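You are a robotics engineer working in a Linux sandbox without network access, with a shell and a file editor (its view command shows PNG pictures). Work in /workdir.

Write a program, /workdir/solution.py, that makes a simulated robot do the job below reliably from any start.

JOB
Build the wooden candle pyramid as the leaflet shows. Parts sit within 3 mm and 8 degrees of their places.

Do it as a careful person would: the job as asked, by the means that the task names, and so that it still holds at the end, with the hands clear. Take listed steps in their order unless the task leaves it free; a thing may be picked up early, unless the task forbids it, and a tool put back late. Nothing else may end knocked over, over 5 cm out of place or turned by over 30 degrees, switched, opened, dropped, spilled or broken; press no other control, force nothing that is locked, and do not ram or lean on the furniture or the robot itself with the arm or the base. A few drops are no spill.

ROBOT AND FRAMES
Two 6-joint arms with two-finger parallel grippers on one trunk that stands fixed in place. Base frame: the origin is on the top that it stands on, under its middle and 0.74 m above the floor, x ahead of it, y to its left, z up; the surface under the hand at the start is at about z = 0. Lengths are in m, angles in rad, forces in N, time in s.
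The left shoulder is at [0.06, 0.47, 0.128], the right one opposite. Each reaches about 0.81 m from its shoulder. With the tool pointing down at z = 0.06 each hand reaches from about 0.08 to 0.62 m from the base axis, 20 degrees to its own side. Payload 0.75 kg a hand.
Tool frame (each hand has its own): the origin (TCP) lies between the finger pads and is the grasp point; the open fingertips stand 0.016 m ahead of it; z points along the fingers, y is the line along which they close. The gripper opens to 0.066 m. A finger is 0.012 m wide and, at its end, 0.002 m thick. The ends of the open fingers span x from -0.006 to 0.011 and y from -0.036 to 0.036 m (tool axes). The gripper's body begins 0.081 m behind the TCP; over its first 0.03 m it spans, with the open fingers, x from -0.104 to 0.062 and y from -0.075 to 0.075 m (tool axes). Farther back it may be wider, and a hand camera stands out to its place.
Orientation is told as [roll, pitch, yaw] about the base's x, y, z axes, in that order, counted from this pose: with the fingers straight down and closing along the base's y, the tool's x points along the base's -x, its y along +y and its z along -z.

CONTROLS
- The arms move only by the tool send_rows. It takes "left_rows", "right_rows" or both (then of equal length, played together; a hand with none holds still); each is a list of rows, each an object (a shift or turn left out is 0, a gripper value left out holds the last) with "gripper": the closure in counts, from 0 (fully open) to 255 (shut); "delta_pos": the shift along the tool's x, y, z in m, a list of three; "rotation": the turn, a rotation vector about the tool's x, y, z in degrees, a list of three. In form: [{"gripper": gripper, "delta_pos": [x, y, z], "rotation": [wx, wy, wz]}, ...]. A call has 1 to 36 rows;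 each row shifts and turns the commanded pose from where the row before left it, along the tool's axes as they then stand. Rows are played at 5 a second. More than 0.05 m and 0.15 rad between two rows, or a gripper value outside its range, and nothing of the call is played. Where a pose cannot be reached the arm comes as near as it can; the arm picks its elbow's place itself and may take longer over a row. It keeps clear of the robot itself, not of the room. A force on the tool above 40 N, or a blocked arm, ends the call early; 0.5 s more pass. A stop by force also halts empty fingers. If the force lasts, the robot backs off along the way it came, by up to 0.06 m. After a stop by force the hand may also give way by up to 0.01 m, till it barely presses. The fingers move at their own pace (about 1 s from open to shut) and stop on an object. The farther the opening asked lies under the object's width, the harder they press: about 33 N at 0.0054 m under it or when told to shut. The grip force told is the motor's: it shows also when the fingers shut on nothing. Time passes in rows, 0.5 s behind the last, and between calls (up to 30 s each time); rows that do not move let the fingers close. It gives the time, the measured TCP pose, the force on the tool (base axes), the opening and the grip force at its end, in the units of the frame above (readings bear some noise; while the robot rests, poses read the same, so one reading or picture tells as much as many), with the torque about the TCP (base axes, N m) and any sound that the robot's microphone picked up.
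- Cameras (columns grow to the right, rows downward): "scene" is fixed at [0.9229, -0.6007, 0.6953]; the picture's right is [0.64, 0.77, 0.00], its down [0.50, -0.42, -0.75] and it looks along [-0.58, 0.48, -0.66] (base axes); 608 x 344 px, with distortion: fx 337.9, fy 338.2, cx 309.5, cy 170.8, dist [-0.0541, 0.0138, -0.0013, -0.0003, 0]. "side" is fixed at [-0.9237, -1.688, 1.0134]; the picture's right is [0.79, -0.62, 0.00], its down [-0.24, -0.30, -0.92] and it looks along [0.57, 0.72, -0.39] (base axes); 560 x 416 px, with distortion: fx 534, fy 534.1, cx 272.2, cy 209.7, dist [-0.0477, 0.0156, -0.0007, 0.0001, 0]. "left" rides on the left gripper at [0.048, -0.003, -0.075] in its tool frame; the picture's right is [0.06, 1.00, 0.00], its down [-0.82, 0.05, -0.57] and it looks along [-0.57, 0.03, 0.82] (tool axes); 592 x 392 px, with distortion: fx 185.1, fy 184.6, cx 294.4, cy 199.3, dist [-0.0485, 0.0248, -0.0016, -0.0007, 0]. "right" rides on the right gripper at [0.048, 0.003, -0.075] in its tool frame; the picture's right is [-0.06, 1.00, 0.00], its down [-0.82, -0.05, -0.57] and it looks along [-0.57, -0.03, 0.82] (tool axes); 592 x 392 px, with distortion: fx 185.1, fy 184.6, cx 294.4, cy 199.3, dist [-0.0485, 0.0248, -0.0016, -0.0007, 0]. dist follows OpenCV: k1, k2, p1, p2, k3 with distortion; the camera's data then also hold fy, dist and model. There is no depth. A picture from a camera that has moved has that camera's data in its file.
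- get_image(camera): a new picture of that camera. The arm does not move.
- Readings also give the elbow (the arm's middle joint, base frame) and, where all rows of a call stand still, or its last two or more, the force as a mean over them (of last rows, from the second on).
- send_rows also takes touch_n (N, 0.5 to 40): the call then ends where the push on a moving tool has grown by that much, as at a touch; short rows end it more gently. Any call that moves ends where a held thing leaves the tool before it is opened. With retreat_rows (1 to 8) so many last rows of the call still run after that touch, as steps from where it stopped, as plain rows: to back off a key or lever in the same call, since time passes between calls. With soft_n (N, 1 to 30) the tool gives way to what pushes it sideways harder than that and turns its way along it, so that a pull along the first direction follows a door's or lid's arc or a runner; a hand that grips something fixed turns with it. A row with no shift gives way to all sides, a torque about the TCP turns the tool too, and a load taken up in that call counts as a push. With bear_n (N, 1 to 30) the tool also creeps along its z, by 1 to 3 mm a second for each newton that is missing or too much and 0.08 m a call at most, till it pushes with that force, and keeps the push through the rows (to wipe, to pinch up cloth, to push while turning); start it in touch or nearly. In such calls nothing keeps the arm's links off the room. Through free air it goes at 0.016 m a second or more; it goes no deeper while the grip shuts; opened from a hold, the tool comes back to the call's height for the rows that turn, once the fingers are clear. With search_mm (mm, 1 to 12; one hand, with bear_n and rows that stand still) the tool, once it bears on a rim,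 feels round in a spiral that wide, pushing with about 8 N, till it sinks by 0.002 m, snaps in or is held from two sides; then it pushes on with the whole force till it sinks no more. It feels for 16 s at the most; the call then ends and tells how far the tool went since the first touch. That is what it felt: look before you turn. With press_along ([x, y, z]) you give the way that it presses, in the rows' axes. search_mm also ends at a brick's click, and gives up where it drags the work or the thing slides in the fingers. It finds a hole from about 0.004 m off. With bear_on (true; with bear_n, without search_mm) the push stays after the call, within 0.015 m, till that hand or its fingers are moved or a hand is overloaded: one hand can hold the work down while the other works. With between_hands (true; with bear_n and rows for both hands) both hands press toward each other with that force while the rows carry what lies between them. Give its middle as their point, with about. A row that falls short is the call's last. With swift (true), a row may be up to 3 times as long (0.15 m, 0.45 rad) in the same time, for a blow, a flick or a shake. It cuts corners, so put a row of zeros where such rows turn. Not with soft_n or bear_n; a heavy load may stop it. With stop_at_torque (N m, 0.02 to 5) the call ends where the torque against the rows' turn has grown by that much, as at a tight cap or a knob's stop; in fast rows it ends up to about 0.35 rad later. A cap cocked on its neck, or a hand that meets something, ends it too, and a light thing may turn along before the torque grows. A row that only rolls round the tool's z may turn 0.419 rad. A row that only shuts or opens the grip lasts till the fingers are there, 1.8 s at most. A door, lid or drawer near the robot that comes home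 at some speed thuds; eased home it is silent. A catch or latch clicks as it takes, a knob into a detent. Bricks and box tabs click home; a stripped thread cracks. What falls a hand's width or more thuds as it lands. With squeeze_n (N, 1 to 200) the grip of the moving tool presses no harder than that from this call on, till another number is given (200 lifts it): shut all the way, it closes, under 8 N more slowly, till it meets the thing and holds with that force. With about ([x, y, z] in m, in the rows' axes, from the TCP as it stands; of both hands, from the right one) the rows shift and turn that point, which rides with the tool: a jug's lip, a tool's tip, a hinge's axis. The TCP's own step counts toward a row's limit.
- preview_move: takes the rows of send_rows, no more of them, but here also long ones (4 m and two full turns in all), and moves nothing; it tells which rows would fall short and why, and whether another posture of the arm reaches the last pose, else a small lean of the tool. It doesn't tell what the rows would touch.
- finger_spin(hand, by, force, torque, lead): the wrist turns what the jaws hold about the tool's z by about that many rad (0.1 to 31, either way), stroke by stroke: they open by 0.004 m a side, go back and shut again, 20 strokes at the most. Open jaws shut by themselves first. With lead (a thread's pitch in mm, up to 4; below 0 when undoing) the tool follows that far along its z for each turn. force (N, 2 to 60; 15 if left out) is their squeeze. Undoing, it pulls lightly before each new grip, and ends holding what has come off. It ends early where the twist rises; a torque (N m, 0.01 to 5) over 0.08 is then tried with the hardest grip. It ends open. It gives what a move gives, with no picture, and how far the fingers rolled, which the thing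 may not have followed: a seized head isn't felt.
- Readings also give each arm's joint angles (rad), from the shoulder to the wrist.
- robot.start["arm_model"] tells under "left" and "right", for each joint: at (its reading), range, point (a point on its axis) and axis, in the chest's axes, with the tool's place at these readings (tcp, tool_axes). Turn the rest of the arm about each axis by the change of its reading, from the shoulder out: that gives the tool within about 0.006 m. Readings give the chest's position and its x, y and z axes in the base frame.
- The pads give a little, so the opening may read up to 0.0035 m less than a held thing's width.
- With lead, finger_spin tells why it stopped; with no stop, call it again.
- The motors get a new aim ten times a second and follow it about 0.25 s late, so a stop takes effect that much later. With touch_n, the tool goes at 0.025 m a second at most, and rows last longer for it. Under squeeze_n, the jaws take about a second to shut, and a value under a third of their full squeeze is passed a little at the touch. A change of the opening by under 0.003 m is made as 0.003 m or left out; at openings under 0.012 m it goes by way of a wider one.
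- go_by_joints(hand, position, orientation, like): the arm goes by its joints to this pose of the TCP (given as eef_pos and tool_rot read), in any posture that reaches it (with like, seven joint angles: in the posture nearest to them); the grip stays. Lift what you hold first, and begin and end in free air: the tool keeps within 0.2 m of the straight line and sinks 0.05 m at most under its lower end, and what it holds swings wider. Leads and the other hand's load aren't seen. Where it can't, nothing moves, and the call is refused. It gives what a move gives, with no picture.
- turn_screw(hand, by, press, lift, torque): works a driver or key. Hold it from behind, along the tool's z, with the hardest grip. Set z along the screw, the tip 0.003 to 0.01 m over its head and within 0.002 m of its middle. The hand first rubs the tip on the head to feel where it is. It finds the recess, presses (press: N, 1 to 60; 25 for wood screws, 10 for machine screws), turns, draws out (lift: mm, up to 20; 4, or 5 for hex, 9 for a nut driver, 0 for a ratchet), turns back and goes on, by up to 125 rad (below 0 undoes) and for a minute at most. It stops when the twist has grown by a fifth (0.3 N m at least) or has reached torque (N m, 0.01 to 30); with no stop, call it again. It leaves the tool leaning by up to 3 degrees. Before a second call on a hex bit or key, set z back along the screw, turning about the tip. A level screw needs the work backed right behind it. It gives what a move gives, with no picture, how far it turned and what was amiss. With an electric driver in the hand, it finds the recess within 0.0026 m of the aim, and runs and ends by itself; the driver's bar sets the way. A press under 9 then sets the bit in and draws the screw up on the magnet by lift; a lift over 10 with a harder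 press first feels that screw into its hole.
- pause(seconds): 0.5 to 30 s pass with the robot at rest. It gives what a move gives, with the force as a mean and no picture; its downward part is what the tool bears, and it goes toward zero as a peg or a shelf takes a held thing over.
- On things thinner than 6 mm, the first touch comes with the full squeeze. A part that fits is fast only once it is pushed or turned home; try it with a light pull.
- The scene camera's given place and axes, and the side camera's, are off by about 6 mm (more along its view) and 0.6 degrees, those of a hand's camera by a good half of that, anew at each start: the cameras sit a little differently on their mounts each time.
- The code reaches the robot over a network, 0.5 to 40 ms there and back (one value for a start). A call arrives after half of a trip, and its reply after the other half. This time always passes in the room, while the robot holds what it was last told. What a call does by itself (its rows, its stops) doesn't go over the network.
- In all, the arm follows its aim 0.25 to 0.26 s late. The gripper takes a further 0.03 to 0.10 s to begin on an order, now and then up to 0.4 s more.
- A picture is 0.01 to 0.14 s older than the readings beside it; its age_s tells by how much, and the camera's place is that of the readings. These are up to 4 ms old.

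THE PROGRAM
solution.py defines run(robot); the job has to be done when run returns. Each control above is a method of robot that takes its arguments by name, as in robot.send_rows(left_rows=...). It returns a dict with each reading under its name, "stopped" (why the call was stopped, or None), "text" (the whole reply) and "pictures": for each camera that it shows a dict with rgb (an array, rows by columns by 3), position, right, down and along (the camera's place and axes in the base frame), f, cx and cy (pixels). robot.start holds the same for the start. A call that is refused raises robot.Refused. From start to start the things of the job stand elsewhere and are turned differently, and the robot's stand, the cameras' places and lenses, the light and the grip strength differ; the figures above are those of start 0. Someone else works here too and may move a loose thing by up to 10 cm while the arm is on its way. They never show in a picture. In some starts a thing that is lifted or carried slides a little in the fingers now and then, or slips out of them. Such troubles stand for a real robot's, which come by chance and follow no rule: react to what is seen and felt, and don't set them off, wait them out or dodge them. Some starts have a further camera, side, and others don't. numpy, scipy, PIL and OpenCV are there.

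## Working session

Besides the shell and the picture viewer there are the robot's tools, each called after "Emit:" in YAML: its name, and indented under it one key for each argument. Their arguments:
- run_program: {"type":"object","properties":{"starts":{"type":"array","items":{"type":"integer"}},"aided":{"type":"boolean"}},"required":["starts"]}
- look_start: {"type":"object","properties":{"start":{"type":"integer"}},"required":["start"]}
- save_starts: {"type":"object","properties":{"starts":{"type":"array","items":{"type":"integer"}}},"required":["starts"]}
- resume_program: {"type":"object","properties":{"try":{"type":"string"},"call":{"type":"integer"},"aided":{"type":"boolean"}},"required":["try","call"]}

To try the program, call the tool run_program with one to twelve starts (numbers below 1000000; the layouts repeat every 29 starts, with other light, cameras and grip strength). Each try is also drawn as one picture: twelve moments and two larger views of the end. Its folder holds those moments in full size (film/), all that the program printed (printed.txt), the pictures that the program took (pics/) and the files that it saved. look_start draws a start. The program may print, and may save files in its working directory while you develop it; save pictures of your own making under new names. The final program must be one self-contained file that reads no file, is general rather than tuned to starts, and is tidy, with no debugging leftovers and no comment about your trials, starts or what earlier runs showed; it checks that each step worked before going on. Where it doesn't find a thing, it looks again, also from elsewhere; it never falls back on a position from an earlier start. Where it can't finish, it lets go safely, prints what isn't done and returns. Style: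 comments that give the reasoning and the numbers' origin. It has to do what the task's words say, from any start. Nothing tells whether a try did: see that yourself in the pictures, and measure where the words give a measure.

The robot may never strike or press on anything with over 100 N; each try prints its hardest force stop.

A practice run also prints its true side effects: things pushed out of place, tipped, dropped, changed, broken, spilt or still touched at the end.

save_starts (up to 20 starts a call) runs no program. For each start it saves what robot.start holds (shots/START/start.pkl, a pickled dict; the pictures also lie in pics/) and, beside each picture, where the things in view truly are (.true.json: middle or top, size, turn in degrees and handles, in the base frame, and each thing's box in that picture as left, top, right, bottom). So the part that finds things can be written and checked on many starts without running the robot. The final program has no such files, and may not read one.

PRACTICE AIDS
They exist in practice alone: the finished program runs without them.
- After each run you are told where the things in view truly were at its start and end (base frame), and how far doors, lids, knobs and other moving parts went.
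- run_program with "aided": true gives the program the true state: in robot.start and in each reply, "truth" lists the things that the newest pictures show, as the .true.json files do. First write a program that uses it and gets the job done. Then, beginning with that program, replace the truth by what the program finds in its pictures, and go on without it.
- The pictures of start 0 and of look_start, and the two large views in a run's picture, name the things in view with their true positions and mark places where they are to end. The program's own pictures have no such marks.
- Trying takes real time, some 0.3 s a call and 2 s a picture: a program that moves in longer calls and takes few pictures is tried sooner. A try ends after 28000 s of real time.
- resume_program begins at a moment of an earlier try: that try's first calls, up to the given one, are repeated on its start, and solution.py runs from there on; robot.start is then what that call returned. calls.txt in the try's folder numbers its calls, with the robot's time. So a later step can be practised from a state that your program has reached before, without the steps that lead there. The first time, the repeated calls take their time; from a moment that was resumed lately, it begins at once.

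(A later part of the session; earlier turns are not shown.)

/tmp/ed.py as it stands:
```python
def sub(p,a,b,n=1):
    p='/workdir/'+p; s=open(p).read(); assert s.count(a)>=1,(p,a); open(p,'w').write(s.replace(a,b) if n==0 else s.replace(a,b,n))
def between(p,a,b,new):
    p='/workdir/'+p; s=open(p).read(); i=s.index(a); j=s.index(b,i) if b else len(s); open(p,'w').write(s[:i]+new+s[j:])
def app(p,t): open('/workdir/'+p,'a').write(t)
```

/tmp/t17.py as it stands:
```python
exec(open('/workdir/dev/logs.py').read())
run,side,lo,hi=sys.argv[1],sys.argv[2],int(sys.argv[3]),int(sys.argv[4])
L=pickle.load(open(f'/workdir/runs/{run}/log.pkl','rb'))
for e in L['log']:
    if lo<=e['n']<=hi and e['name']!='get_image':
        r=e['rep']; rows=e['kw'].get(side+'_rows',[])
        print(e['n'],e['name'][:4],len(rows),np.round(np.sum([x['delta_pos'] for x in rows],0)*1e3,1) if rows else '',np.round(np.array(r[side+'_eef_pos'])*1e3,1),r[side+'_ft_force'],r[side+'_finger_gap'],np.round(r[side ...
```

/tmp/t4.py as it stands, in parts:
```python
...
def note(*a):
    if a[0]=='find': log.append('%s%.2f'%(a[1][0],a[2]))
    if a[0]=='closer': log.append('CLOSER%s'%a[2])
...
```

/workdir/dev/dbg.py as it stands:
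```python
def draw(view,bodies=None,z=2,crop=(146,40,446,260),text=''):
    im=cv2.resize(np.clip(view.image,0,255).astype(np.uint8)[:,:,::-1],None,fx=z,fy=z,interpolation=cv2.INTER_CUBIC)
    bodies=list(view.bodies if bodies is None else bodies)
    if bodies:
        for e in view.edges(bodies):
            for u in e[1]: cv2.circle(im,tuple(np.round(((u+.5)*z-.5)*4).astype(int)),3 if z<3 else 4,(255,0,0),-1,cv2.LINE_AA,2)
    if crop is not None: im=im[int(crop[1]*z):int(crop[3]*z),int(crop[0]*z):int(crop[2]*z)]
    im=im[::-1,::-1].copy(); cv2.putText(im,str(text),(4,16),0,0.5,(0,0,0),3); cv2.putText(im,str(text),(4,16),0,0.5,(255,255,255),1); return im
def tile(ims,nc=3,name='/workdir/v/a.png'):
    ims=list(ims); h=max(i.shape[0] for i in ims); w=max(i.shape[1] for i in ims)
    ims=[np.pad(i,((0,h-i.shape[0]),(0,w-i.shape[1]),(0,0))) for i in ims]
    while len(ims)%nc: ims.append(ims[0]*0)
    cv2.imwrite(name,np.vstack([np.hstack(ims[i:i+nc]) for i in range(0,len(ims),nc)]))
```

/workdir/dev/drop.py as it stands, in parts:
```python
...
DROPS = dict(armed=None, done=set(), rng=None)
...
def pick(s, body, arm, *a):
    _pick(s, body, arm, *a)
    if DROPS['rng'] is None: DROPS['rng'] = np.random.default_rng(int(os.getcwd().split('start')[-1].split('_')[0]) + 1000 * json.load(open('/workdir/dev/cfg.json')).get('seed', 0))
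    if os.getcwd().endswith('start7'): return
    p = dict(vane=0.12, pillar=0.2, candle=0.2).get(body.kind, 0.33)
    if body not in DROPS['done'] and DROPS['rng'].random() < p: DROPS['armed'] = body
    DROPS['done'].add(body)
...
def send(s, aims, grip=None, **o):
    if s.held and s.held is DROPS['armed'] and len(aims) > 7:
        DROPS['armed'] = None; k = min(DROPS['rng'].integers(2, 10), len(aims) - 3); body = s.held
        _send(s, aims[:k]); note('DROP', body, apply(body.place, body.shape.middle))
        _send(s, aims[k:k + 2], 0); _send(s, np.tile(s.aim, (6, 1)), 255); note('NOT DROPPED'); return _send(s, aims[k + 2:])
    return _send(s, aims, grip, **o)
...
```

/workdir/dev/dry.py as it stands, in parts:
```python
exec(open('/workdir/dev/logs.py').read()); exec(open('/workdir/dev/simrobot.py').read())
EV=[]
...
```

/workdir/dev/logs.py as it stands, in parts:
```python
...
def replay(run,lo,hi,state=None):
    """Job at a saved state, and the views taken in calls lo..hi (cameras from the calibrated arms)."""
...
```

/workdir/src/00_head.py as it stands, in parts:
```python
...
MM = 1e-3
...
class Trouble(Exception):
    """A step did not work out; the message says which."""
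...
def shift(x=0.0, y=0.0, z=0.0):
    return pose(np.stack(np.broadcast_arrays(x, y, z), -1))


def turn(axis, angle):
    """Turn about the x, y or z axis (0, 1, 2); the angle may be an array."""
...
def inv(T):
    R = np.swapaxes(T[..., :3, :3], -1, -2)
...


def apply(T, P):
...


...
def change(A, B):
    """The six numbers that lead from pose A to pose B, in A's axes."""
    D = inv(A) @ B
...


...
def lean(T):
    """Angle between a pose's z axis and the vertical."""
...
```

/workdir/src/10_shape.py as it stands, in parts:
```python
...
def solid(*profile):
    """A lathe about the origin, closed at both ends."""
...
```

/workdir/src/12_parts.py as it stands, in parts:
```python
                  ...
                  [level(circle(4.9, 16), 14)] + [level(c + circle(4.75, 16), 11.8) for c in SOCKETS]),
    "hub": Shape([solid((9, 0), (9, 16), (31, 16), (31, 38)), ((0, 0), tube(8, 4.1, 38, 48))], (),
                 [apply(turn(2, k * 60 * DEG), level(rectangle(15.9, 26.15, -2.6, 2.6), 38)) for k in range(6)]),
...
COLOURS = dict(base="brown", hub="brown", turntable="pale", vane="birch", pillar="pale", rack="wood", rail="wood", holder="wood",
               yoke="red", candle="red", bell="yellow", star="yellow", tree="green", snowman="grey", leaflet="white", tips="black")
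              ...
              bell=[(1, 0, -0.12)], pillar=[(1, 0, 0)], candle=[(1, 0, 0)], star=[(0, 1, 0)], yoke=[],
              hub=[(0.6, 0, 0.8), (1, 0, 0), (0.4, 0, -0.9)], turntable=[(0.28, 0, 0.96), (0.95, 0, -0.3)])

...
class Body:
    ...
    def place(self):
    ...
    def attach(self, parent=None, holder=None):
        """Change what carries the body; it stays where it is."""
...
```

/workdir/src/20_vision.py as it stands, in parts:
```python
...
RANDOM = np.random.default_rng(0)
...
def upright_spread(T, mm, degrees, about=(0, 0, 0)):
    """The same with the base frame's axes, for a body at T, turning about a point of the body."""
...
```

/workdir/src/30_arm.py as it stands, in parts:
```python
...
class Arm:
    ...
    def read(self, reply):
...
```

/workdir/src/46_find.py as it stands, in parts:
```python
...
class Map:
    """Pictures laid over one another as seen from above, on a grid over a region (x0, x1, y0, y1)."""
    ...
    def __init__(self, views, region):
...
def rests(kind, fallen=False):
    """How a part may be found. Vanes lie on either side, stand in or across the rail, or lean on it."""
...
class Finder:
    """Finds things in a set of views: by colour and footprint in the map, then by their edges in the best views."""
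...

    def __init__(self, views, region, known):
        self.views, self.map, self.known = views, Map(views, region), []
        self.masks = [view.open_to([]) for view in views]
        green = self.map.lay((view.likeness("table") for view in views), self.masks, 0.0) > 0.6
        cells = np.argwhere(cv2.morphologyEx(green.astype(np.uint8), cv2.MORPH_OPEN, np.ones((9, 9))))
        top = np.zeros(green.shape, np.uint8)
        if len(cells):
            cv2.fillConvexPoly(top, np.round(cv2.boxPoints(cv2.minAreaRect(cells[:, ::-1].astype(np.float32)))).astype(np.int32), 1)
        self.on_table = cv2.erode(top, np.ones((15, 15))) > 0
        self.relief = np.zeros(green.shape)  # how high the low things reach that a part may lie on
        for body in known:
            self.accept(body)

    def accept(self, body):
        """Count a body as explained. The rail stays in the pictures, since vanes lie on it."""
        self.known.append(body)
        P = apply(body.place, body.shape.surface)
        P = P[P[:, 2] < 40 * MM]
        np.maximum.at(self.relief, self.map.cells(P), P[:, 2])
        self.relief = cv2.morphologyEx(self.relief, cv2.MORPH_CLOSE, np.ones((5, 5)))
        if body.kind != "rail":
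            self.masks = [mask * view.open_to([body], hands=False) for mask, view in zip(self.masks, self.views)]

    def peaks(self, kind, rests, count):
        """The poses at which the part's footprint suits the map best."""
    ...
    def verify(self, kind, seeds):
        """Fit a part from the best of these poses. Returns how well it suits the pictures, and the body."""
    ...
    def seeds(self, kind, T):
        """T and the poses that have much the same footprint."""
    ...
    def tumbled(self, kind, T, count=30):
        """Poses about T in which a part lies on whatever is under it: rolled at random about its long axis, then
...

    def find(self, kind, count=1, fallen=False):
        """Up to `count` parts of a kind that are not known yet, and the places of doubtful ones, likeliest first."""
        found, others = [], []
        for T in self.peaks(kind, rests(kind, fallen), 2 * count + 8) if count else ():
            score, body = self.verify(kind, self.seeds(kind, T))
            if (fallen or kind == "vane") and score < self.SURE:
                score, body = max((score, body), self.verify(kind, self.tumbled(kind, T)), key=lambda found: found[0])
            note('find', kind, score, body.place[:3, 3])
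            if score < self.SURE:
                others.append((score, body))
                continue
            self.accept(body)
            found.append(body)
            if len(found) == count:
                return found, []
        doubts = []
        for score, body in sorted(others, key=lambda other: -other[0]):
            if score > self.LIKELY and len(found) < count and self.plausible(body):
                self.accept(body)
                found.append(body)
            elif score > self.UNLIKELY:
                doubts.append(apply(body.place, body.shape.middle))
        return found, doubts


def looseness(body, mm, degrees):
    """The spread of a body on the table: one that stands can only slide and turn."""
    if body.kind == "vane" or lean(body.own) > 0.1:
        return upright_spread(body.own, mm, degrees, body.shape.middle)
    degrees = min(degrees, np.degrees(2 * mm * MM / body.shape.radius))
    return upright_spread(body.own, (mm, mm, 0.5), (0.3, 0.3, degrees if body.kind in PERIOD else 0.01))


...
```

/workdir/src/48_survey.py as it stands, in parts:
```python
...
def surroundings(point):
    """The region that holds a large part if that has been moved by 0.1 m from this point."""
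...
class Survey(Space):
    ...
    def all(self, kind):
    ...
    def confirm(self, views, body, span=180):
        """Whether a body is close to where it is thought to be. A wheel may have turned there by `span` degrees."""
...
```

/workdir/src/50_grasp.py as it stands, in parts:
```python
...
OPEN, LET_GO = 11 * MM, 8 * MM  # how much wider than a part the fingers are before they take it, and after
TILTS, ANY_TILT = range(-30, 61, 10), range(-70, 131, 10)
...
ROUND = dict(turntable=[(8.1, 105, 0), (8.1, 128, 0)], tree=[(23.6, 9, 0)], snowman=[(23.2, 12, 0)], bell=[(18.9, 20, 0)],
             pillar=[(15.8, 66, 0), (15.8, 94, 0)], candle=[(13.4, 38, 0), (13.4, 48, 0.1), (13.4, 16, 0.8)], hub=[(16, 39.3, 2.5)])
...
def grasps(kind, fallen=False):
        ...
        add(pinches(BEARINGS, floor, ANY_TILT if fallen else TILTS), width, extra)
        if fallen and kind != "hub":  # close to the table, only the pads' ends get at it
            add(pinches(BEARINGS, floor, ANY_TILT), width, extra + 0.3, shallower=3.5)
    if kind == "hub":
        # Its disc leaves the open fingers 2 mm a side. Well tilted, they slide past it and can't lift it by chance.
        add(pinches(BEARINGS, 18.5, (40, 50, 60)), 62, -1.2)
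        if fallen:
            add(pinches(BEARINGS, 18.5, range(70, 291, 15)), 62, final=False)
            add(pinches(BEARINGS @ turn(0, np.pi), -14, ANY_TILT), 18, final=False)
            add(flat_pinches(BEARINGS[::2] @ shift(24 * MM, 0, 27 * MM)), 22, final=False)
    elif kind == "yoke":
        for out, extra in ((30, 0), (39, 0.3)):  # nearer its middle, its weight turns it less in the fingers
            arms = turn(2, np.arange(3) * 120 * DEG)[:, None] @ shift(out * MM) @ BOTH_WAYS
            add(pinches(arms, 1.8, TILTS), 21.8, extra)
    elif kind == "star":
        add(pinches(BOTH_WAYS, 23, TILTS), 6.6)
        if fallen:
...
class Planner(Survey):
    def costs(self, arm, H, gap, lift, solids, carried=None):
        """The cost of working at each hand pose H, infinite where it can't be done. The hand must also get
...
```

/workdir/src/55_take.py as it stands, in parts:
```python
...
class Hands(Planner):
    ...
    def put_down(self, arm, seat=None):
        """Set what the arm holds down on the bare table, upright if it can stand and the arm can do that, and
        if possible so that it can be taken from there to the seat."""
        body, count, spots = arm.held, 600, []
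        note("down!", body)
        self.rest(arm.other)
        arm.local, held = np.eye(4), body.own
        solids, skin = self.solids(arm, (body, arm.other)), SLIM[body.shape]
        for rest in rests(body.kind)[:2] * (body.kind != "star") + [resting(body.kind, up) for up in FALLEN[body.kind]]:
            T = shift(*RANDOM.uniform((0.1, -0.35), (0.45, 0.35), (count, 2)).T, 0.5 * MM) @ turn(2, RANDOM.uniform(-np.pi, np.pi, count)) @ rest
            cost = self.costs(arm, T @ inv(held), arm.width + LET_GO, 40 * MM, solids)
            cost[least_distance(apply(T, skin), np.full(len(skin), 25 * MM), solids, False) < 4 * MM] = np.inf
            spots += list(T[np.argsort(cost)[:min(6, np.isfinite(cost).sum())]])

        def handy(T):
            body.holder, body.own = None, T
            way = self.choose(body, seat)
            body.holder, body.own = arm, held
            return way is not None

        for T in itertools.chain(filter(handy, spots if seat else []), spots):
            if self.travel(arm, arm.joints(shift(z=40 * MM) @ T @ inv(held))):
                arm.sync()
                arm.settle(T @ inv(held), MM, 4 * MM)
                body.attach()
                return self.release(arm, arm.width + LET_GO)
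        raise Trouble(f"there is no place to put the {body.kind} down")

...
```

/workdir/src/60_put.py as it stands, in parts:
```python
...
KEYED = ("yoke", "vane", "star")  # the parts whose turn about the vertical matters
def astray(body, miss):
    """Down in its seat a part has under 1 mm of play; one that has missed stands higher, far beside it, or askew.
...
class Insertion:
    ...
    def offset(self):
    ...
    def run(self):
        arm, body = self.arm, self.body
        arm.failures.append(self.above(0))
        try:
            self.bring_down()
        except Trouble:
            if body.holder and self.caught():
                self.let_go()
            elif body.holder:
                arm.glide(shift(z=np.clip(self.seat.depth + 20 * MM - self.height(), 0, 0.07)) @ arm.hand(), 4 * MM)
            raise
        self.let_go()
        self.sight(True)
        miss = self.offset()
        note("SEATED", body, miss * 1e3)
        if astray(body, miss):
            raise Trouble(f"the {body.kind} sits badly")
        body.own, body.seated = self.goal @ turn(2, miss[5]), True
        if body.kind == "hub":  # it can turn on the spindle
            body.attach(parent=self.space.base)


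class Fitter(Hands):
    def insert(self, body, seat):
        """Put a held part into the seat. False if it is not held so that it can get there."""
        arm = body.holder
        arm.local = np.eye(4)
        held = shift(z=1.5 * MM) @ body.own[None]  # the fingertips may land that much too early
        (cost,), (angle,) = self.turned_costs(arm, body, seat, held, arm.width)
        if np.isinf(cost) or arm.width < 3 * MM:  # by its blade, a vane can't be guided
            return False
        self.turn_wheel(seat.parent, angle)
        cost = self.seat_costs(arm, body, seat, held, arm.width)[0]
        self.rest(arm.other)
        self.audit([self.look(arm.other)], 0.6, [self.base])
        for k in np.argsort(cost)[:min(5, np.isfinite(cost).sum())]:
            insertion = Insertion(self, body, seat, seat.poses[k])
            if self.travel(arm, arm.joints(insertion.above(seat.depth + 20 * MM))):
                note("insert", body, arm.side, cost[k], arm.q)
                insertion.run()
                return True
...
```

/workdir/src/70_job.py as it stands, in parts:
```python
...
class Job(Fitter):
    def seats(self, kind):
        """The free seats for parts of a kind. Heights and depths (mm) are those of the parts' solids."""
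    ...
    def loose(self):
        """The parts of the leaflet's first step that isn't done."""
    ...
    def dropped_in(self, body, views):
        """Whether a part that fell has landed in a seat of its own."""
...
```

View /workdir/v/a.png

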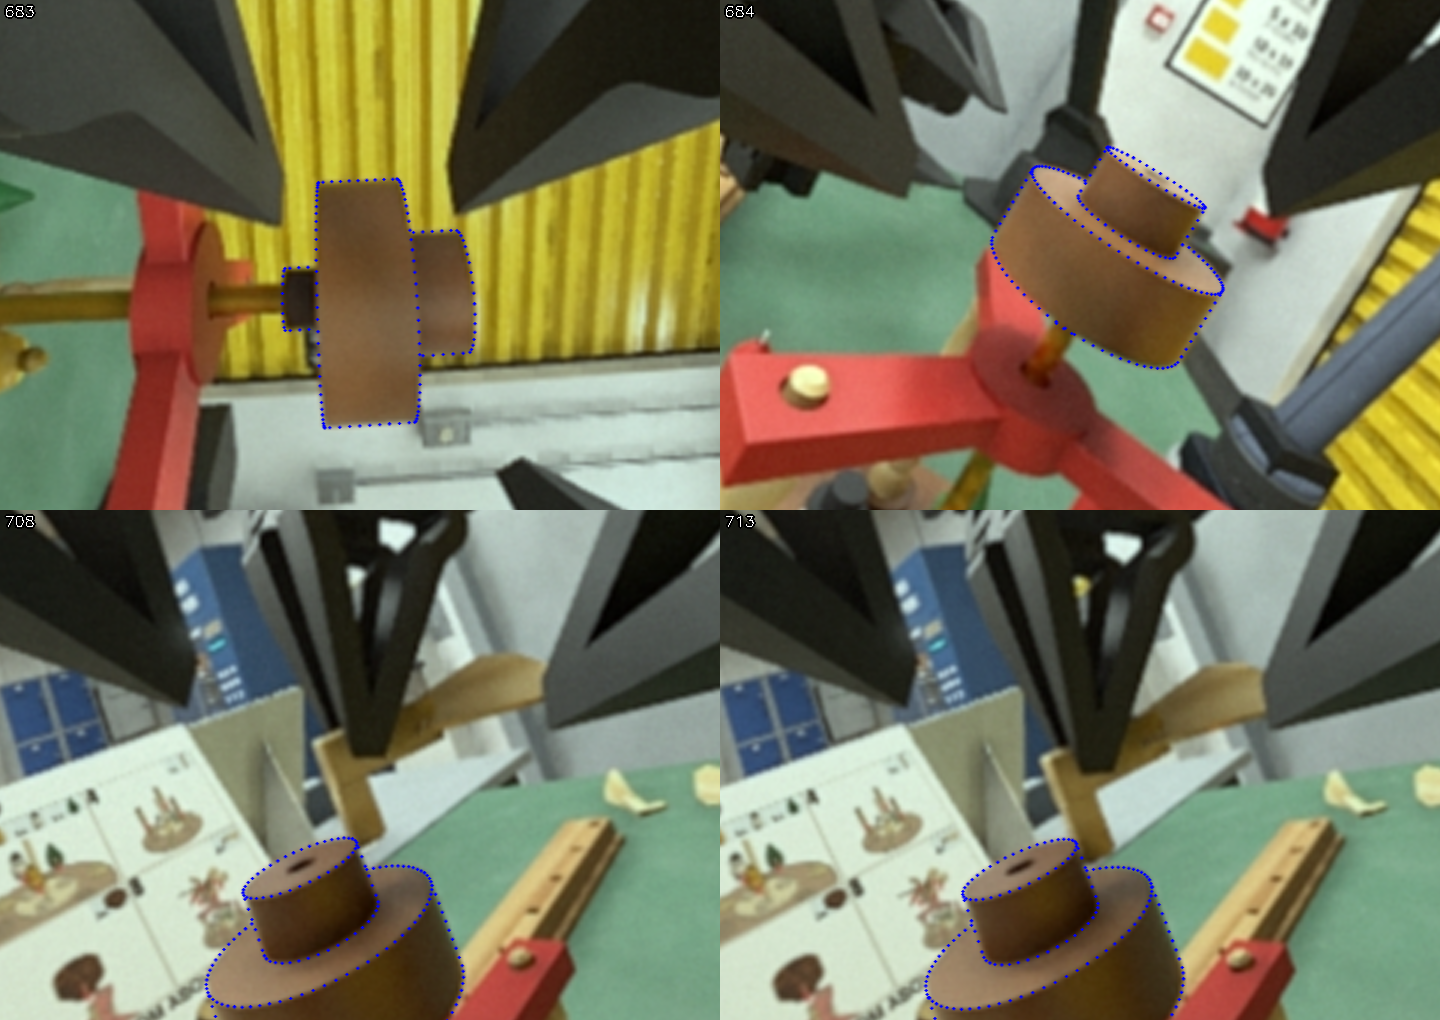

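```bash
cd /workdir && ./show 032_start108 '.' 150 574 622 | cut -c1-150 | head -30; echo; ./show 032_start108 'confirm|TROUBLE|DROP|truth' 150 250 310; echo; ./show 032_start104 '.' 200 82 180 | head -30; python3 /tmp/t17.py 032_start104 left 92 100
```

```text
577  sight bas 0.61/443 yok 0.29/404 offset [2.4 0.7 -1.9 -21.3 61.1 10.5] grip [3.6 0.7 -2.5 -25.2 57.9 11.5] parent [-0.0 -0.4 -0.0 -5.9 -0.4 -0.2]
577  SEATED yoke [2.4 0.7 -1.9 -21.3 61.1 10.5]
577  CHECKPOINT 11
577  pick hub right 40 [-0.0 0.0 26.7] 62
582  track hub 1 0.0228 170 [2.7 2.2 1.4 -1.1 -6.1 -46.6] -2.67
582  TROUBLE the hub is not where it was
596  confirm hub 0.0306 524
596  confirm hub 0.349 36.5
596  truth [0.298, -0.379, 0.024]
596  pick vane right 30 [9.0 0.0 11.7] 7.7
599  track vane 1 0.78 128 [0.1 0.2 -0.6 66.2 27.0 21.9] 1.3
599  audit can 0.56/31 rai 0.72/107 van 0.78/68 van 0.77/133 van 0.82/77
603  track vane 2 0.742 76.3 [0.1 0.3 -0.8 -45.9 -26.9 -23.1] -1.29
607  at grasp [-0.2 0.4 0.3 -1.9 0.4 -3.1]
608  shut 6.8 7.7
611  grip vane 0.662 53.1 [-0.2 -0.1 -1.4 9.7 10.3 1.8]
612  audit bas 0.51/56
613  insert vane right 1.07 [1.1 0.4 1.1 0.1 1.2 -0.3]
615  grip vane 0.581 52.6 [0.3 0.1 -0.2 3.6 0.9 1.8]
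619  sight hub 0.13/292 tur 0.62/64 bas 0.62/94 van 0.69/163 offset [-1.2 -3.2 30.2 -10.9 -25.3 -199.7] grip [0.3 0.0 -0.2 -1.8 2.0 -2.8] parent [-1.2
620  TROUBLE the hub is not where it was
620  CHECKPOINT 12

253  DROP bell [0.267 0.358 0.058]
257  TROUBLE the bell is not where it was
271  confirm bell 0.143 108
271  confirm bell 0.43 28.4
271  truth [0.224, 0.321, 0.01]
287  DROP pillar [0.435 0.345 0.118]
291  TROUBLE the pillar is not where it was
306  confirm pillar 0.14 299
306  confirm pillar 0.204 44
306  confirm pillar 0.34 36.1
306  truth [0.492, 0.328, 0.008] [0.395, 0.331, 0.069] [0.377, 0.274, 0.069]

82  find leaflet 2.01 [0.536 0.082 0.001]
82  find rack 1.3 [0.434 0.333 0.000]
82  find rack 0.644 [0.464 -0.168 -0.000]
82  find rack 0.396 [0.460 -0.288 -0.000]
82  find rack 0.521 [0.471 0.303 -0.000]
82  find rack 0.431 [0.428 -0.216 -0.000]
82  find rack 0.279 [0.304 0.228 -0.000]
82  find rack 0.738 [0.425 0.392 0.000]
82  find rack 0.412 [0.465 -0.111 -0.000]
82  find rack 0 [0.296 0.169 -0.000]
82  find rack 0.376 [0.459 -0.347 -0.000]
82  rows 0.284 33
82  find rail 1.77 [0.429 -0.228 -0.000]
82  find holder 1.46 [0.436 0.082 -0.000]
82  confirm star 0.589 55.4
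82  find turntable 1.71 [0.303 0.219 -0.000]
82  find yoke 2.05 [0.291 -0.206 0.000]
82  find hub 1.59 [0.268 -0.345 0.001]
82  find tree 1.8 [0.430 0.152 -0.000]
82  find bell 1.49 [0.304 0.506 -0.000]
82  find vane 1.77 [0.104 -0.194 0.006]
82  find vane 1.74 [0.129 -0.123 0.006]
82  find vane 1.65 [0.429 -0.497 0.007]
82  find vane 1.75 [0.529 -0.239 0.007]
82  find vane 1.63 [0.430 -0.103 0.027]
82  find vane 1.8 [0.486 -0.258 0.028]
82  find snowman 1.58 [0.260 0.361 -0.000]
82  CHECKPOINT 0
82  pick turntable left 20 [0.0 0.0 135.8] 8.1
84  track turntable 1 0.761 239 [0.9 -0.3 0.5 -0.4 -2.9 0.8] 0.0482
92 send 3 [1.  0.6 2.1] [303.7 215.1 148.1] [1.4, -0.1, -0.9] 0.0198 [ 0.83 -0.2   0.    2.1  -0.05  0.89  0.05] [0.0601, 0.4702, 0.4339]
93 send 3 [0. 0. 0.] [303.9 215.4 148.1] [1.5, -1.4, -0.2] 0.0069 [ 0.83 -0.2   0.    2.1  -0.06  0.89  0.05] [0.0601, 0.4702, 0.4339]
94 send 7 [ -8.8   1.1 -20.7] [303.6 215.6 165.3] [-0.3, -0.5, -2.6] 0.0069 [ 0.83 -0.21  0.    2.06 -0.05  0.95  0.04] [0.057, 0.4741, 0.4341]
95 send 5 [ -7.    0.7 -20. ] [303.1 216.3 185.5] [0.4, -0.4, -3.3] 0.0069 [ 0.83 -0.23  0.    2.   -0.05  1.03  0.04] [0.054, 0.4769, 0.434]
98 send 11 [-120.4 -123.9   36.5] [288.2  46.8 193.8] [0.1, -0.3, 0.3] 0.0 [ 1.11  0.19  0.    1.49 -0.09  1.12  0.14] [0.1111, 0.3682, 0.4121]
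99 go_b 0  [288.2  46.7 193.8] [1.1, -3.9, 1.4] 0.0 [ 1.11  0.19  0.    1.49 -0.09  1.12  0.14] [0.1111, 0.3682, 0.4121]
100 go_b 0  [288.2  46.7 193.8] [1.2, -3.2, 1.6] 0.0 [ 1.11  0.19  0.    1.49 -0.09  1.12  0.14] [0.1111, 0.3682, 0.4121]
```

```bash
cd /workdir && cat > /tmp/e1.py <<'E'
exec(open('/tmp/ed.py').read())
sub('src/12_parts.py','solid((9, 0), (9, 16), (31, 16), (31, 38))','solid((15.8, 0), (15.8, 16), (31, 16), (31, 38))')
sub('src/12_parts.py','hub=[(0.6, 0, 0.8), (1, 0, 0), (0.4, 0, -0.9)]','hub=[(0.725, 0, 0.69), (1, 0, 0), (0.4, 0, -0.917), (0, 0, -1)]')
sub('src/50_grasp.py','-14, ANY_TILT), 18, final=False)','-14, ANY_TILT), 31.6, final=False)')
sub('src/46_find.py','''    def __init__(self, views, region, known):
        self.views, self.map, self.known = views, Map(views, region), []''','''    def __init__(self, views, region, known, beds=("rail",)):
        self.views, self.map, self.known, self.beds = views, Map(views, region), [], beds''')
sub('src/46_find.py','''"""Count a body as explained. The rail stays in the pictures, since vanes lie on it."""''','''"""Count a body as explained. Beds stay in the pictures, since what is sought may lie on them."""''')
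sub('src/46_find.py','if body.kind != "rail":','if body.kind not in self.beds:')
between('src/46_find.py','    def find(self, kind, count=1, fallen=False):','''            note('find\'''','''    def candidates(self, kind, count, last):
        """Fits of a part with their scores. One that was lost at the pose `last` may have come straight down, or lie anyhow."""
        fallen = last is not None
        if fallen and last[2, 3] > 10 * MM:
            yield self.verify(kind, list(shift(z=-np.arange(0, last[2, 3], 8 * MM)) @ last))
        for T in self.peaks(kind, rests(kind, fallen), 2 * count + 8):
            best = self.verify(kind, self.seeds(kind, T))
            if (fallen or kind == "vane") and best[0] < self.SURE:
                best = max(best, self.verify(kind, self.tumbled(kind, T)), key=lambda found: found[0])
            yield best

    def find(self, kind, count=1, last=None):
        """Up to `count` parts of a kind that are not known yet, and the places of doubtful ones, likeliest first."""
        found, others = [], []
        for score, body in self.candidates(kind, count, last) if count else ():
''')
sub('src/46_find.py','''def looseness(body, mm, degrees):
    """The spread of a body on the table: one that stands can only slide and turn."""
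    if body.kind == "vane" or lean(body.own) > 0.1:
''','''def stands(body):
    """Whether a loose body is upright on the bare table, where it can only slide and turn."""
    return body.kind != "vane" and lean(body.own) < 0.1 and body.own[2, 3] < 6 * MM


def looseness(body, mm, degrees):
    """The spread with which a loose body is sought."""
    if not stands(body):
''')
sub('src/46_find.py','''    if body.kind == "vane" or lean(body.own) > 0.1:
        return upright_spread(body.own, 2, 2''','''    if not stands(body):
        return upright_spread(body.own, 2, 2''')
sub('src/48_survey.py','def find(self, finder, kind, count=1, fallen=False):','def find(self, finder, kind, count=1, last=None):')
sub('src/48_survey.py','finder.find(kind, count, fallen)','finder.find(kind, count, last)')
sub('src/48_survey.py','finder.known).find(kind, 1, fallen)','finder.known, finder.beds).find(kind, 1, last)')
sub('src/70_job.py','''        region = surroundings(centre)
''','''        beds = [kind for kind in ("rail", "rack", "holder", "base", "turntable") if COLOURS[kind] != COLOURS[body.kind]]
        region = surroundings(centre)
''')
sub('src/70_job.py','self.find(Finder(views, region, known), body.kind, fallen=True)','self.find(Finder(views, region, known, beds), body.kind, last=body.own)')
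between('src/70_job.py','    def dropped_in','    def relocate','''    def dropped_in(self, body, views):
        """Whether a part that fell just above a seat of its own has landed in it."""
        if body not in self.loose():
            return False
        before, last = (body.own, body.parent), body.place
        for seat in self.seats(body.kind):
            for T in seat.poses if body.kind in KEYED else seat.poses[:1]:
                if np.linalg.norm((seat.parent.place @ T - last)[:2, 3]) < 20 * MM:
                    body.own, body.parent = T, seat.parent
                    if self.confirm(views, body) and not astray(body, change(T, body.own)):
                        body.sit(T, self.base)
                        return True
        body.own, body.parent = before
        return False

''')
E
python3 /tmp/e1.py; grep -n "fallen" src/*.py | cut -c1-140; cat dev/hooks.py | head -40
```

```text
src/12_parts.py:40:# Directions in a part that can point up when it has fallen (faces of its convex hull under its centre of mass).
src/30_arm.py:133:            fallen = [arm.held for arm in arms if arm.held and (arm.gap < EMPTY or "left the tool" in why and arm.side + "
src/30_arm.py:134:            if why or "out of reach" in reply["text"] or "would meet" in reply["text"] or fallen:
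src/30_arm.py:135:                for body in fallen:
src/30_arm.py:139:                raise Lost(fallen[0]) if fallen else Trouble(f"the {self.side} arm was stopped")
src/46_find.py:48:def rests(kind, fallen=False):
src/46_find.py:55:    return usual + [resting(kind, up) for up in FALLEN.get(kind, ()) if fallen]
src/46_find.py:190:        fallen = last is not None
src/46_find.py:191:        if fallen and last[2, 3] > 10 * MM:
src/46_find.py:193:        for T in self.peaks(kind, rests(kind, fallen), 2 * count + 8):
src/46_find.py:195:            if (fallen or kind == "vane") and best[0] < self.SURE:
src/50_grasp.py:38:def grasps(kind, fallen=False):
src/50_grasp.py:47:        add(pinches(BEARINGS, floor, ANY_TILT if fallen else TILTS), width, extra)
src/50_grasp.py:48:        if fallen and kind != "hub":  # close to the table, only the pads' ends get at it
src/50_grasp.py:53:        if fallen:
src/50_grasp.py:63:        if fallen:
src/70_job.py:85:        """Find a thing again that was moved or has fallen; what it stands in may have gone with it."""


# ---- dev overlay: pictures of every fit, resume
import json
_fit = fit
def fit(views, free, *a, **k):
    r = _fit(views, free, *a, **k)
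    if DRAW[0] and not any(b.kind == 'tips' for b in free):
        b = list(free)[-1] if any(x.holder for x in free) or sys._getframe(1).f_code.co_name == 'sight' else list(free)[0]; ims = []
        for v in views[:3]:
            P = apply(v.seen(b), b.shape.skin); uv = v.project(P); uv = uv[v.covers(P, uv)]
            if not len(uv): uv = np.array([v.c])
            h = np.clip(np.ptp(uv, axis=0).max() / 2 + 25, 55, 190); u = np.clip((uv.min(0) + uv.max(0)) / 2, h, v.size - h)
            ims.append(cv2.resize(draw(v, list(free), 220 / h, (u[0] - h, u[1] - h, u[0] + h, u[1] + h), '%d %s %s %.2f' % (REC[0].n, sys._getframe(1).f_code.co_name, v.arm.side[0], r[b][0])), (440, 440)))
        os.makedirs('fits', exist_ok=True); DRAW[1] += 1; cv2.imwrite('fits/%03d_%d.jpg' % (REC[0].n, DRAW[1]), np.hstack(ims))
    return r
DRAW = [False, 0]
def begin(robot):
    cfg = json.load(open('/workdir/dev/cfg.json'))
    if robot.start['clock'] > 1:
        st = pickle.load(open('/workdir/runs/%s/state_%d.pkl' % (cfg['try'], cfg['call']), 'rb')); now = robot.start
        robot = Rec(robot, st['n']); robot.start = st['start']; S = Job(robot); set_state(S, st); checkpoint(S, -1)
    else:
        robot = Rec(robot); S = Job(robot); S.survey(); checkpoint(S, 0)
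    DRAW[0] = True; robot.S = S
    return robot, S, cfg
def finish(robot):
    print('real', round(time.time() - robot.t0), 'pics', round(robot.tp), 'moves', round(robot.tm), 'cpu', round(time.process_time()), 'calls', robot.n, 'MB', __import__('resource').getrusage(0).ru_maxrss // 1024)
    robot.save()
```

```bash
cd /workdir && cat > /tmp/e1.py <<'E'
exec(open('/tmp/ed.py').read())
sub('src/70_job.py','''                    if self.confirm(views, body) and not astray(body, change(T, body.own)):
                        body.sit(T, self.base)
                        return True''','''                    if self.confirm(views, body) and self.sits(body, T):
                        return True''')
between('src/60_put.py','''        miss = self.offset()
        note("SEATED"''','''class Fitter''','''        note("SEATED", body, self.offset() * 1e3)
        if not self.space.sits(body, self.goal):
            raise Trouble(f"the {body.kind} sits badly")


''')
sub('src/60_put.py','''class Fitter(Hands):
''','''class Fitter(Hands):
    def sits(self, body, goal):
        """Count a part as seated if the pose just measured agrees with this one on its parent."""
        miss = change(goal, body.own)
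        if not astray(body, miss):
            body.own, body.seated = goal @ turn(2, miss[5]), True
            if body.kind == "hub":  # it can turn on the spindle
                body.attach(parent=self.base)
        return body.seated

''')
between('src/55_take.py','''            T = shift(*RANDOM.uniform((0.1, -0.35)''','''            cost[least''','''            high = 0.5 * MM + 6 * MM * RANDOM.random(count) ** 4  # fingers that reach under it need room
            yaw, roll = turn(2, RANDOM.uniform(-np.pi, np.pi, (2, count)))
            T = shift(*RANDOM.uniform((0.1, -0.35), (0.45, 0.35), (count, 2)).T, high) @ yaw @ rest
            T = T @ roll if body.kind in ROUND else T
            cost = self.costs(arm, T @ inv(held), arm.width + LET_GO, 40 * MM, solids) + high / MM
''')
E
python3 /tmp/e1.py; cat > /tmp/f1.py <<'E'
exec(open('/workdir/dev/logs.py').read())
def note(*a): print('   ',*map(fmt,a))
def test(run,n,kind,hi=None,k=0):
    S,V=replay(run,n,hi or n+20,n); V=V[:6]
    held=[b for b in S.all(kind) if not b.seated and not b.parent]; body=held[k]
    centre=apply(body.place,body.shape.middle)*[1,1,0]
    known=[b for b in S.bodies if body not in b.chain]
    beds=[kind for kind in ("rail", "rack", "holder", "base", "turntable") if COLOURS[kind] != COLOURS[body.kind]]
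    for v in V: v.bodies=known
    t=time.time(); f,d=Finder(V,surroundings(centre),known,beds).find(kind,1,body.own)
    print(run,kind,[(apply(b.place,b.shape.middle)*1e3,b.place[2,:3]) for b in f],len(d),'t',round(time.time()-t))
    return [draw(v,f,1.2,(96,20,496,300),v.n) for v in V[:3]]
ims=test('032_start100',457,'candle')+test('032_start104',100,'turntable')+test('032_start105',633,'hub')+test('032_start106',811,'hub')
tile(ims,3)
E
python3 /tmp/f1.py
```

```text
    find candle 0.313 [0.420 0.266 0.015]
    find candle 1.89 [0.452 0.317 0.015]
032_start100 candle [(array([456.75, 281.85,  15.25]), array([ 0.96, -0.28, -0.  ]))] 0 t 1
    find turntable 0.983 [0.304 0.084 0.020]
    find turntable 1.53 [0.303 0.082 0.019]
032_start104 turntable [(array([304.83,  77.85,  93.61]), array([-0.04,  0.05,  1.  ]))] 0 t 5
    find hub 0 [0.222 -0.162 0.021]
    find hub 0.738 [0.225 -0.172 0.046]
    find hub 1.21 [0.231 -0.184 0.012]
    find hub 0.384 [0.391 -0.097 0.038]
    find hub 0.347 [0.342 -0.193 0.030]
    find hub 0.348 [0.344 -0.110 0.030]
    find hub 0.4 [0.334 -0.181 0.032]
    find hub 0.311 [0.333 -0.235 0.028]
    find hub 0.394 [0.333 -0.086 0.036]
    find hub 0.352 [0.370 -0.204 0.017]
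    find hub 0.538 [0.325 -0.097 0.024]
032_start105 hub [(array([ 214.29, -180.12,   28.38]), array([0.72, 0.07, 0.69]))] 1 t 16
    find hub 0 [0.252 -0.219 0.059]
    find hub 1.45 [0.262 -0.364 0.048]
032_start106 hub [(array([ 260.41, -354.32,   26.21]), array([-0.37, -0.14, -0.92]))] 0 t 2
```

View /workdir/v/a.png

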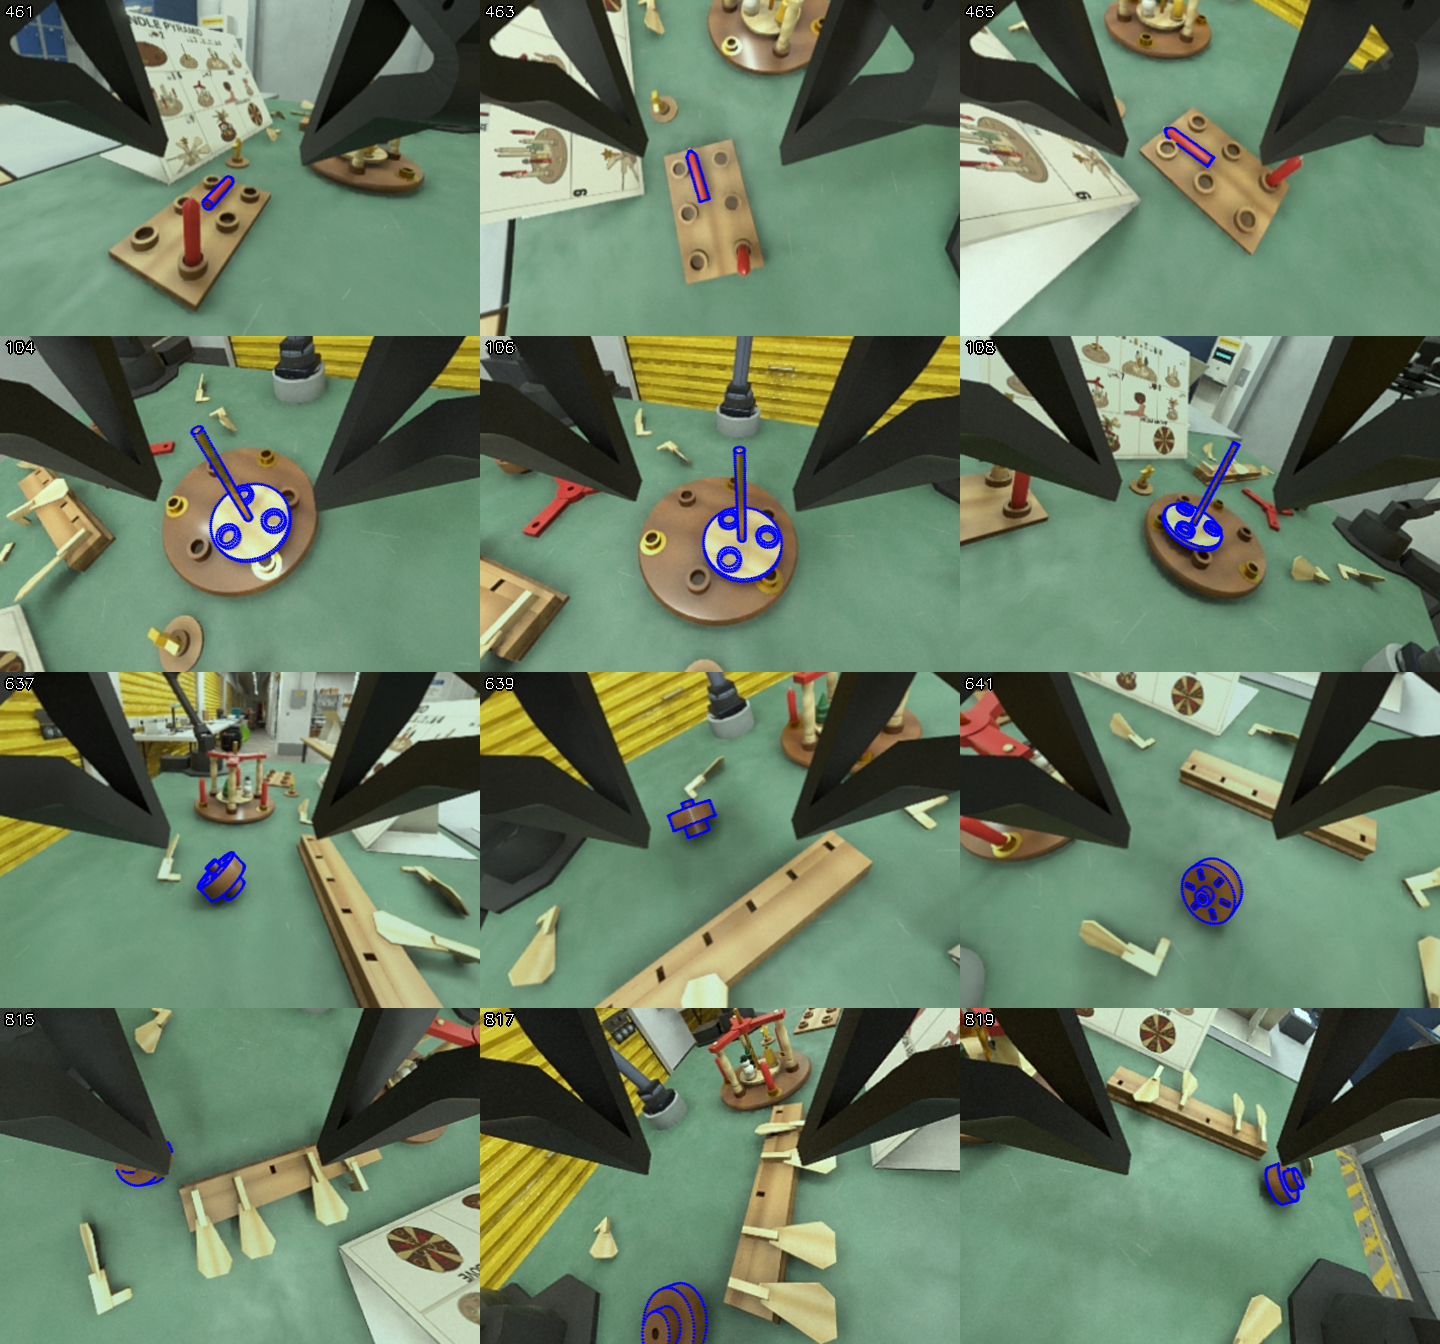

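```bash
cd /workdir && grep -h truth runs/032_start105/notes.txt runs/032_start106/notes.txt | cut -c1-120 | head -12
```

```text
 99   61 truth [0.217, 0.35, 0.075]
214   78 truth [0.277, 0.469, 0.011]
647  157 truth [0.223, -0.178, 0.028]
963  219 truth [0.21, 0.109, 0.182]
1021  245 truth [0.21, 0.109, 0.182]
1141  357 truth [0.213, 0.113, 0.182]
1168  423 truth [0.213, 0.113, 0.182] [0.386, 0.079, 0.011] [0.156, 0.32, 0.011] [0.518, -0.148, 0.011]
102   62 truth [0.124, 0.205, 0.075]
176   81 truth [0.242, 0.473, 0.011]
342  129 truth [0.475, 0.37, 0.008] [0.373, 0.355, 0.069] [0.365, 0.295, 0.069]
413  148 truth [0.475, 0.37, 0.008] [0.206, 0.021, 0.079] [0.323, 0.108, 0.079]
531  163 truth [0.45, 0.362, 0.007] [0.314, 0.363, 0.043] [0.306, 0.304, 0.043]
```

```bash
cd /workdir && python3 - <<'E'
exec(open('/tmp/ed.py').read())
sub('dev/drop.py',"p = dict(vane=0.12, pillar=0.2, candle=0.2).get(body.kind, 0.33)","p = dict(vane=0.08, pillar=0.1, candle=0.1).get(body.kind, 0.14)")
sub('dev/drop.py',"k = min(DROPS['rng'].integers(2, 10), len(aims) - 3)","k = DROPS['rng'].integers(2, len(aims) - 2)")
sub('dev/drop.py',"    if os.getcwd().endswith('start7'): return\n","")
E
./save ctx9a; ./cfg x 0 99 dev/drop.py; timeout 500 ./dd 030_start71:817 3 2>&1 | tail -5 | cut -c1-400
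```

```text
030_start71:817 ok 17s rows 1131  TURN-89l van:l2.2 TURN89l van:r>3.0.
3 ok 100s rows 5043 ....... can:l>1.2........ van:rv...
```

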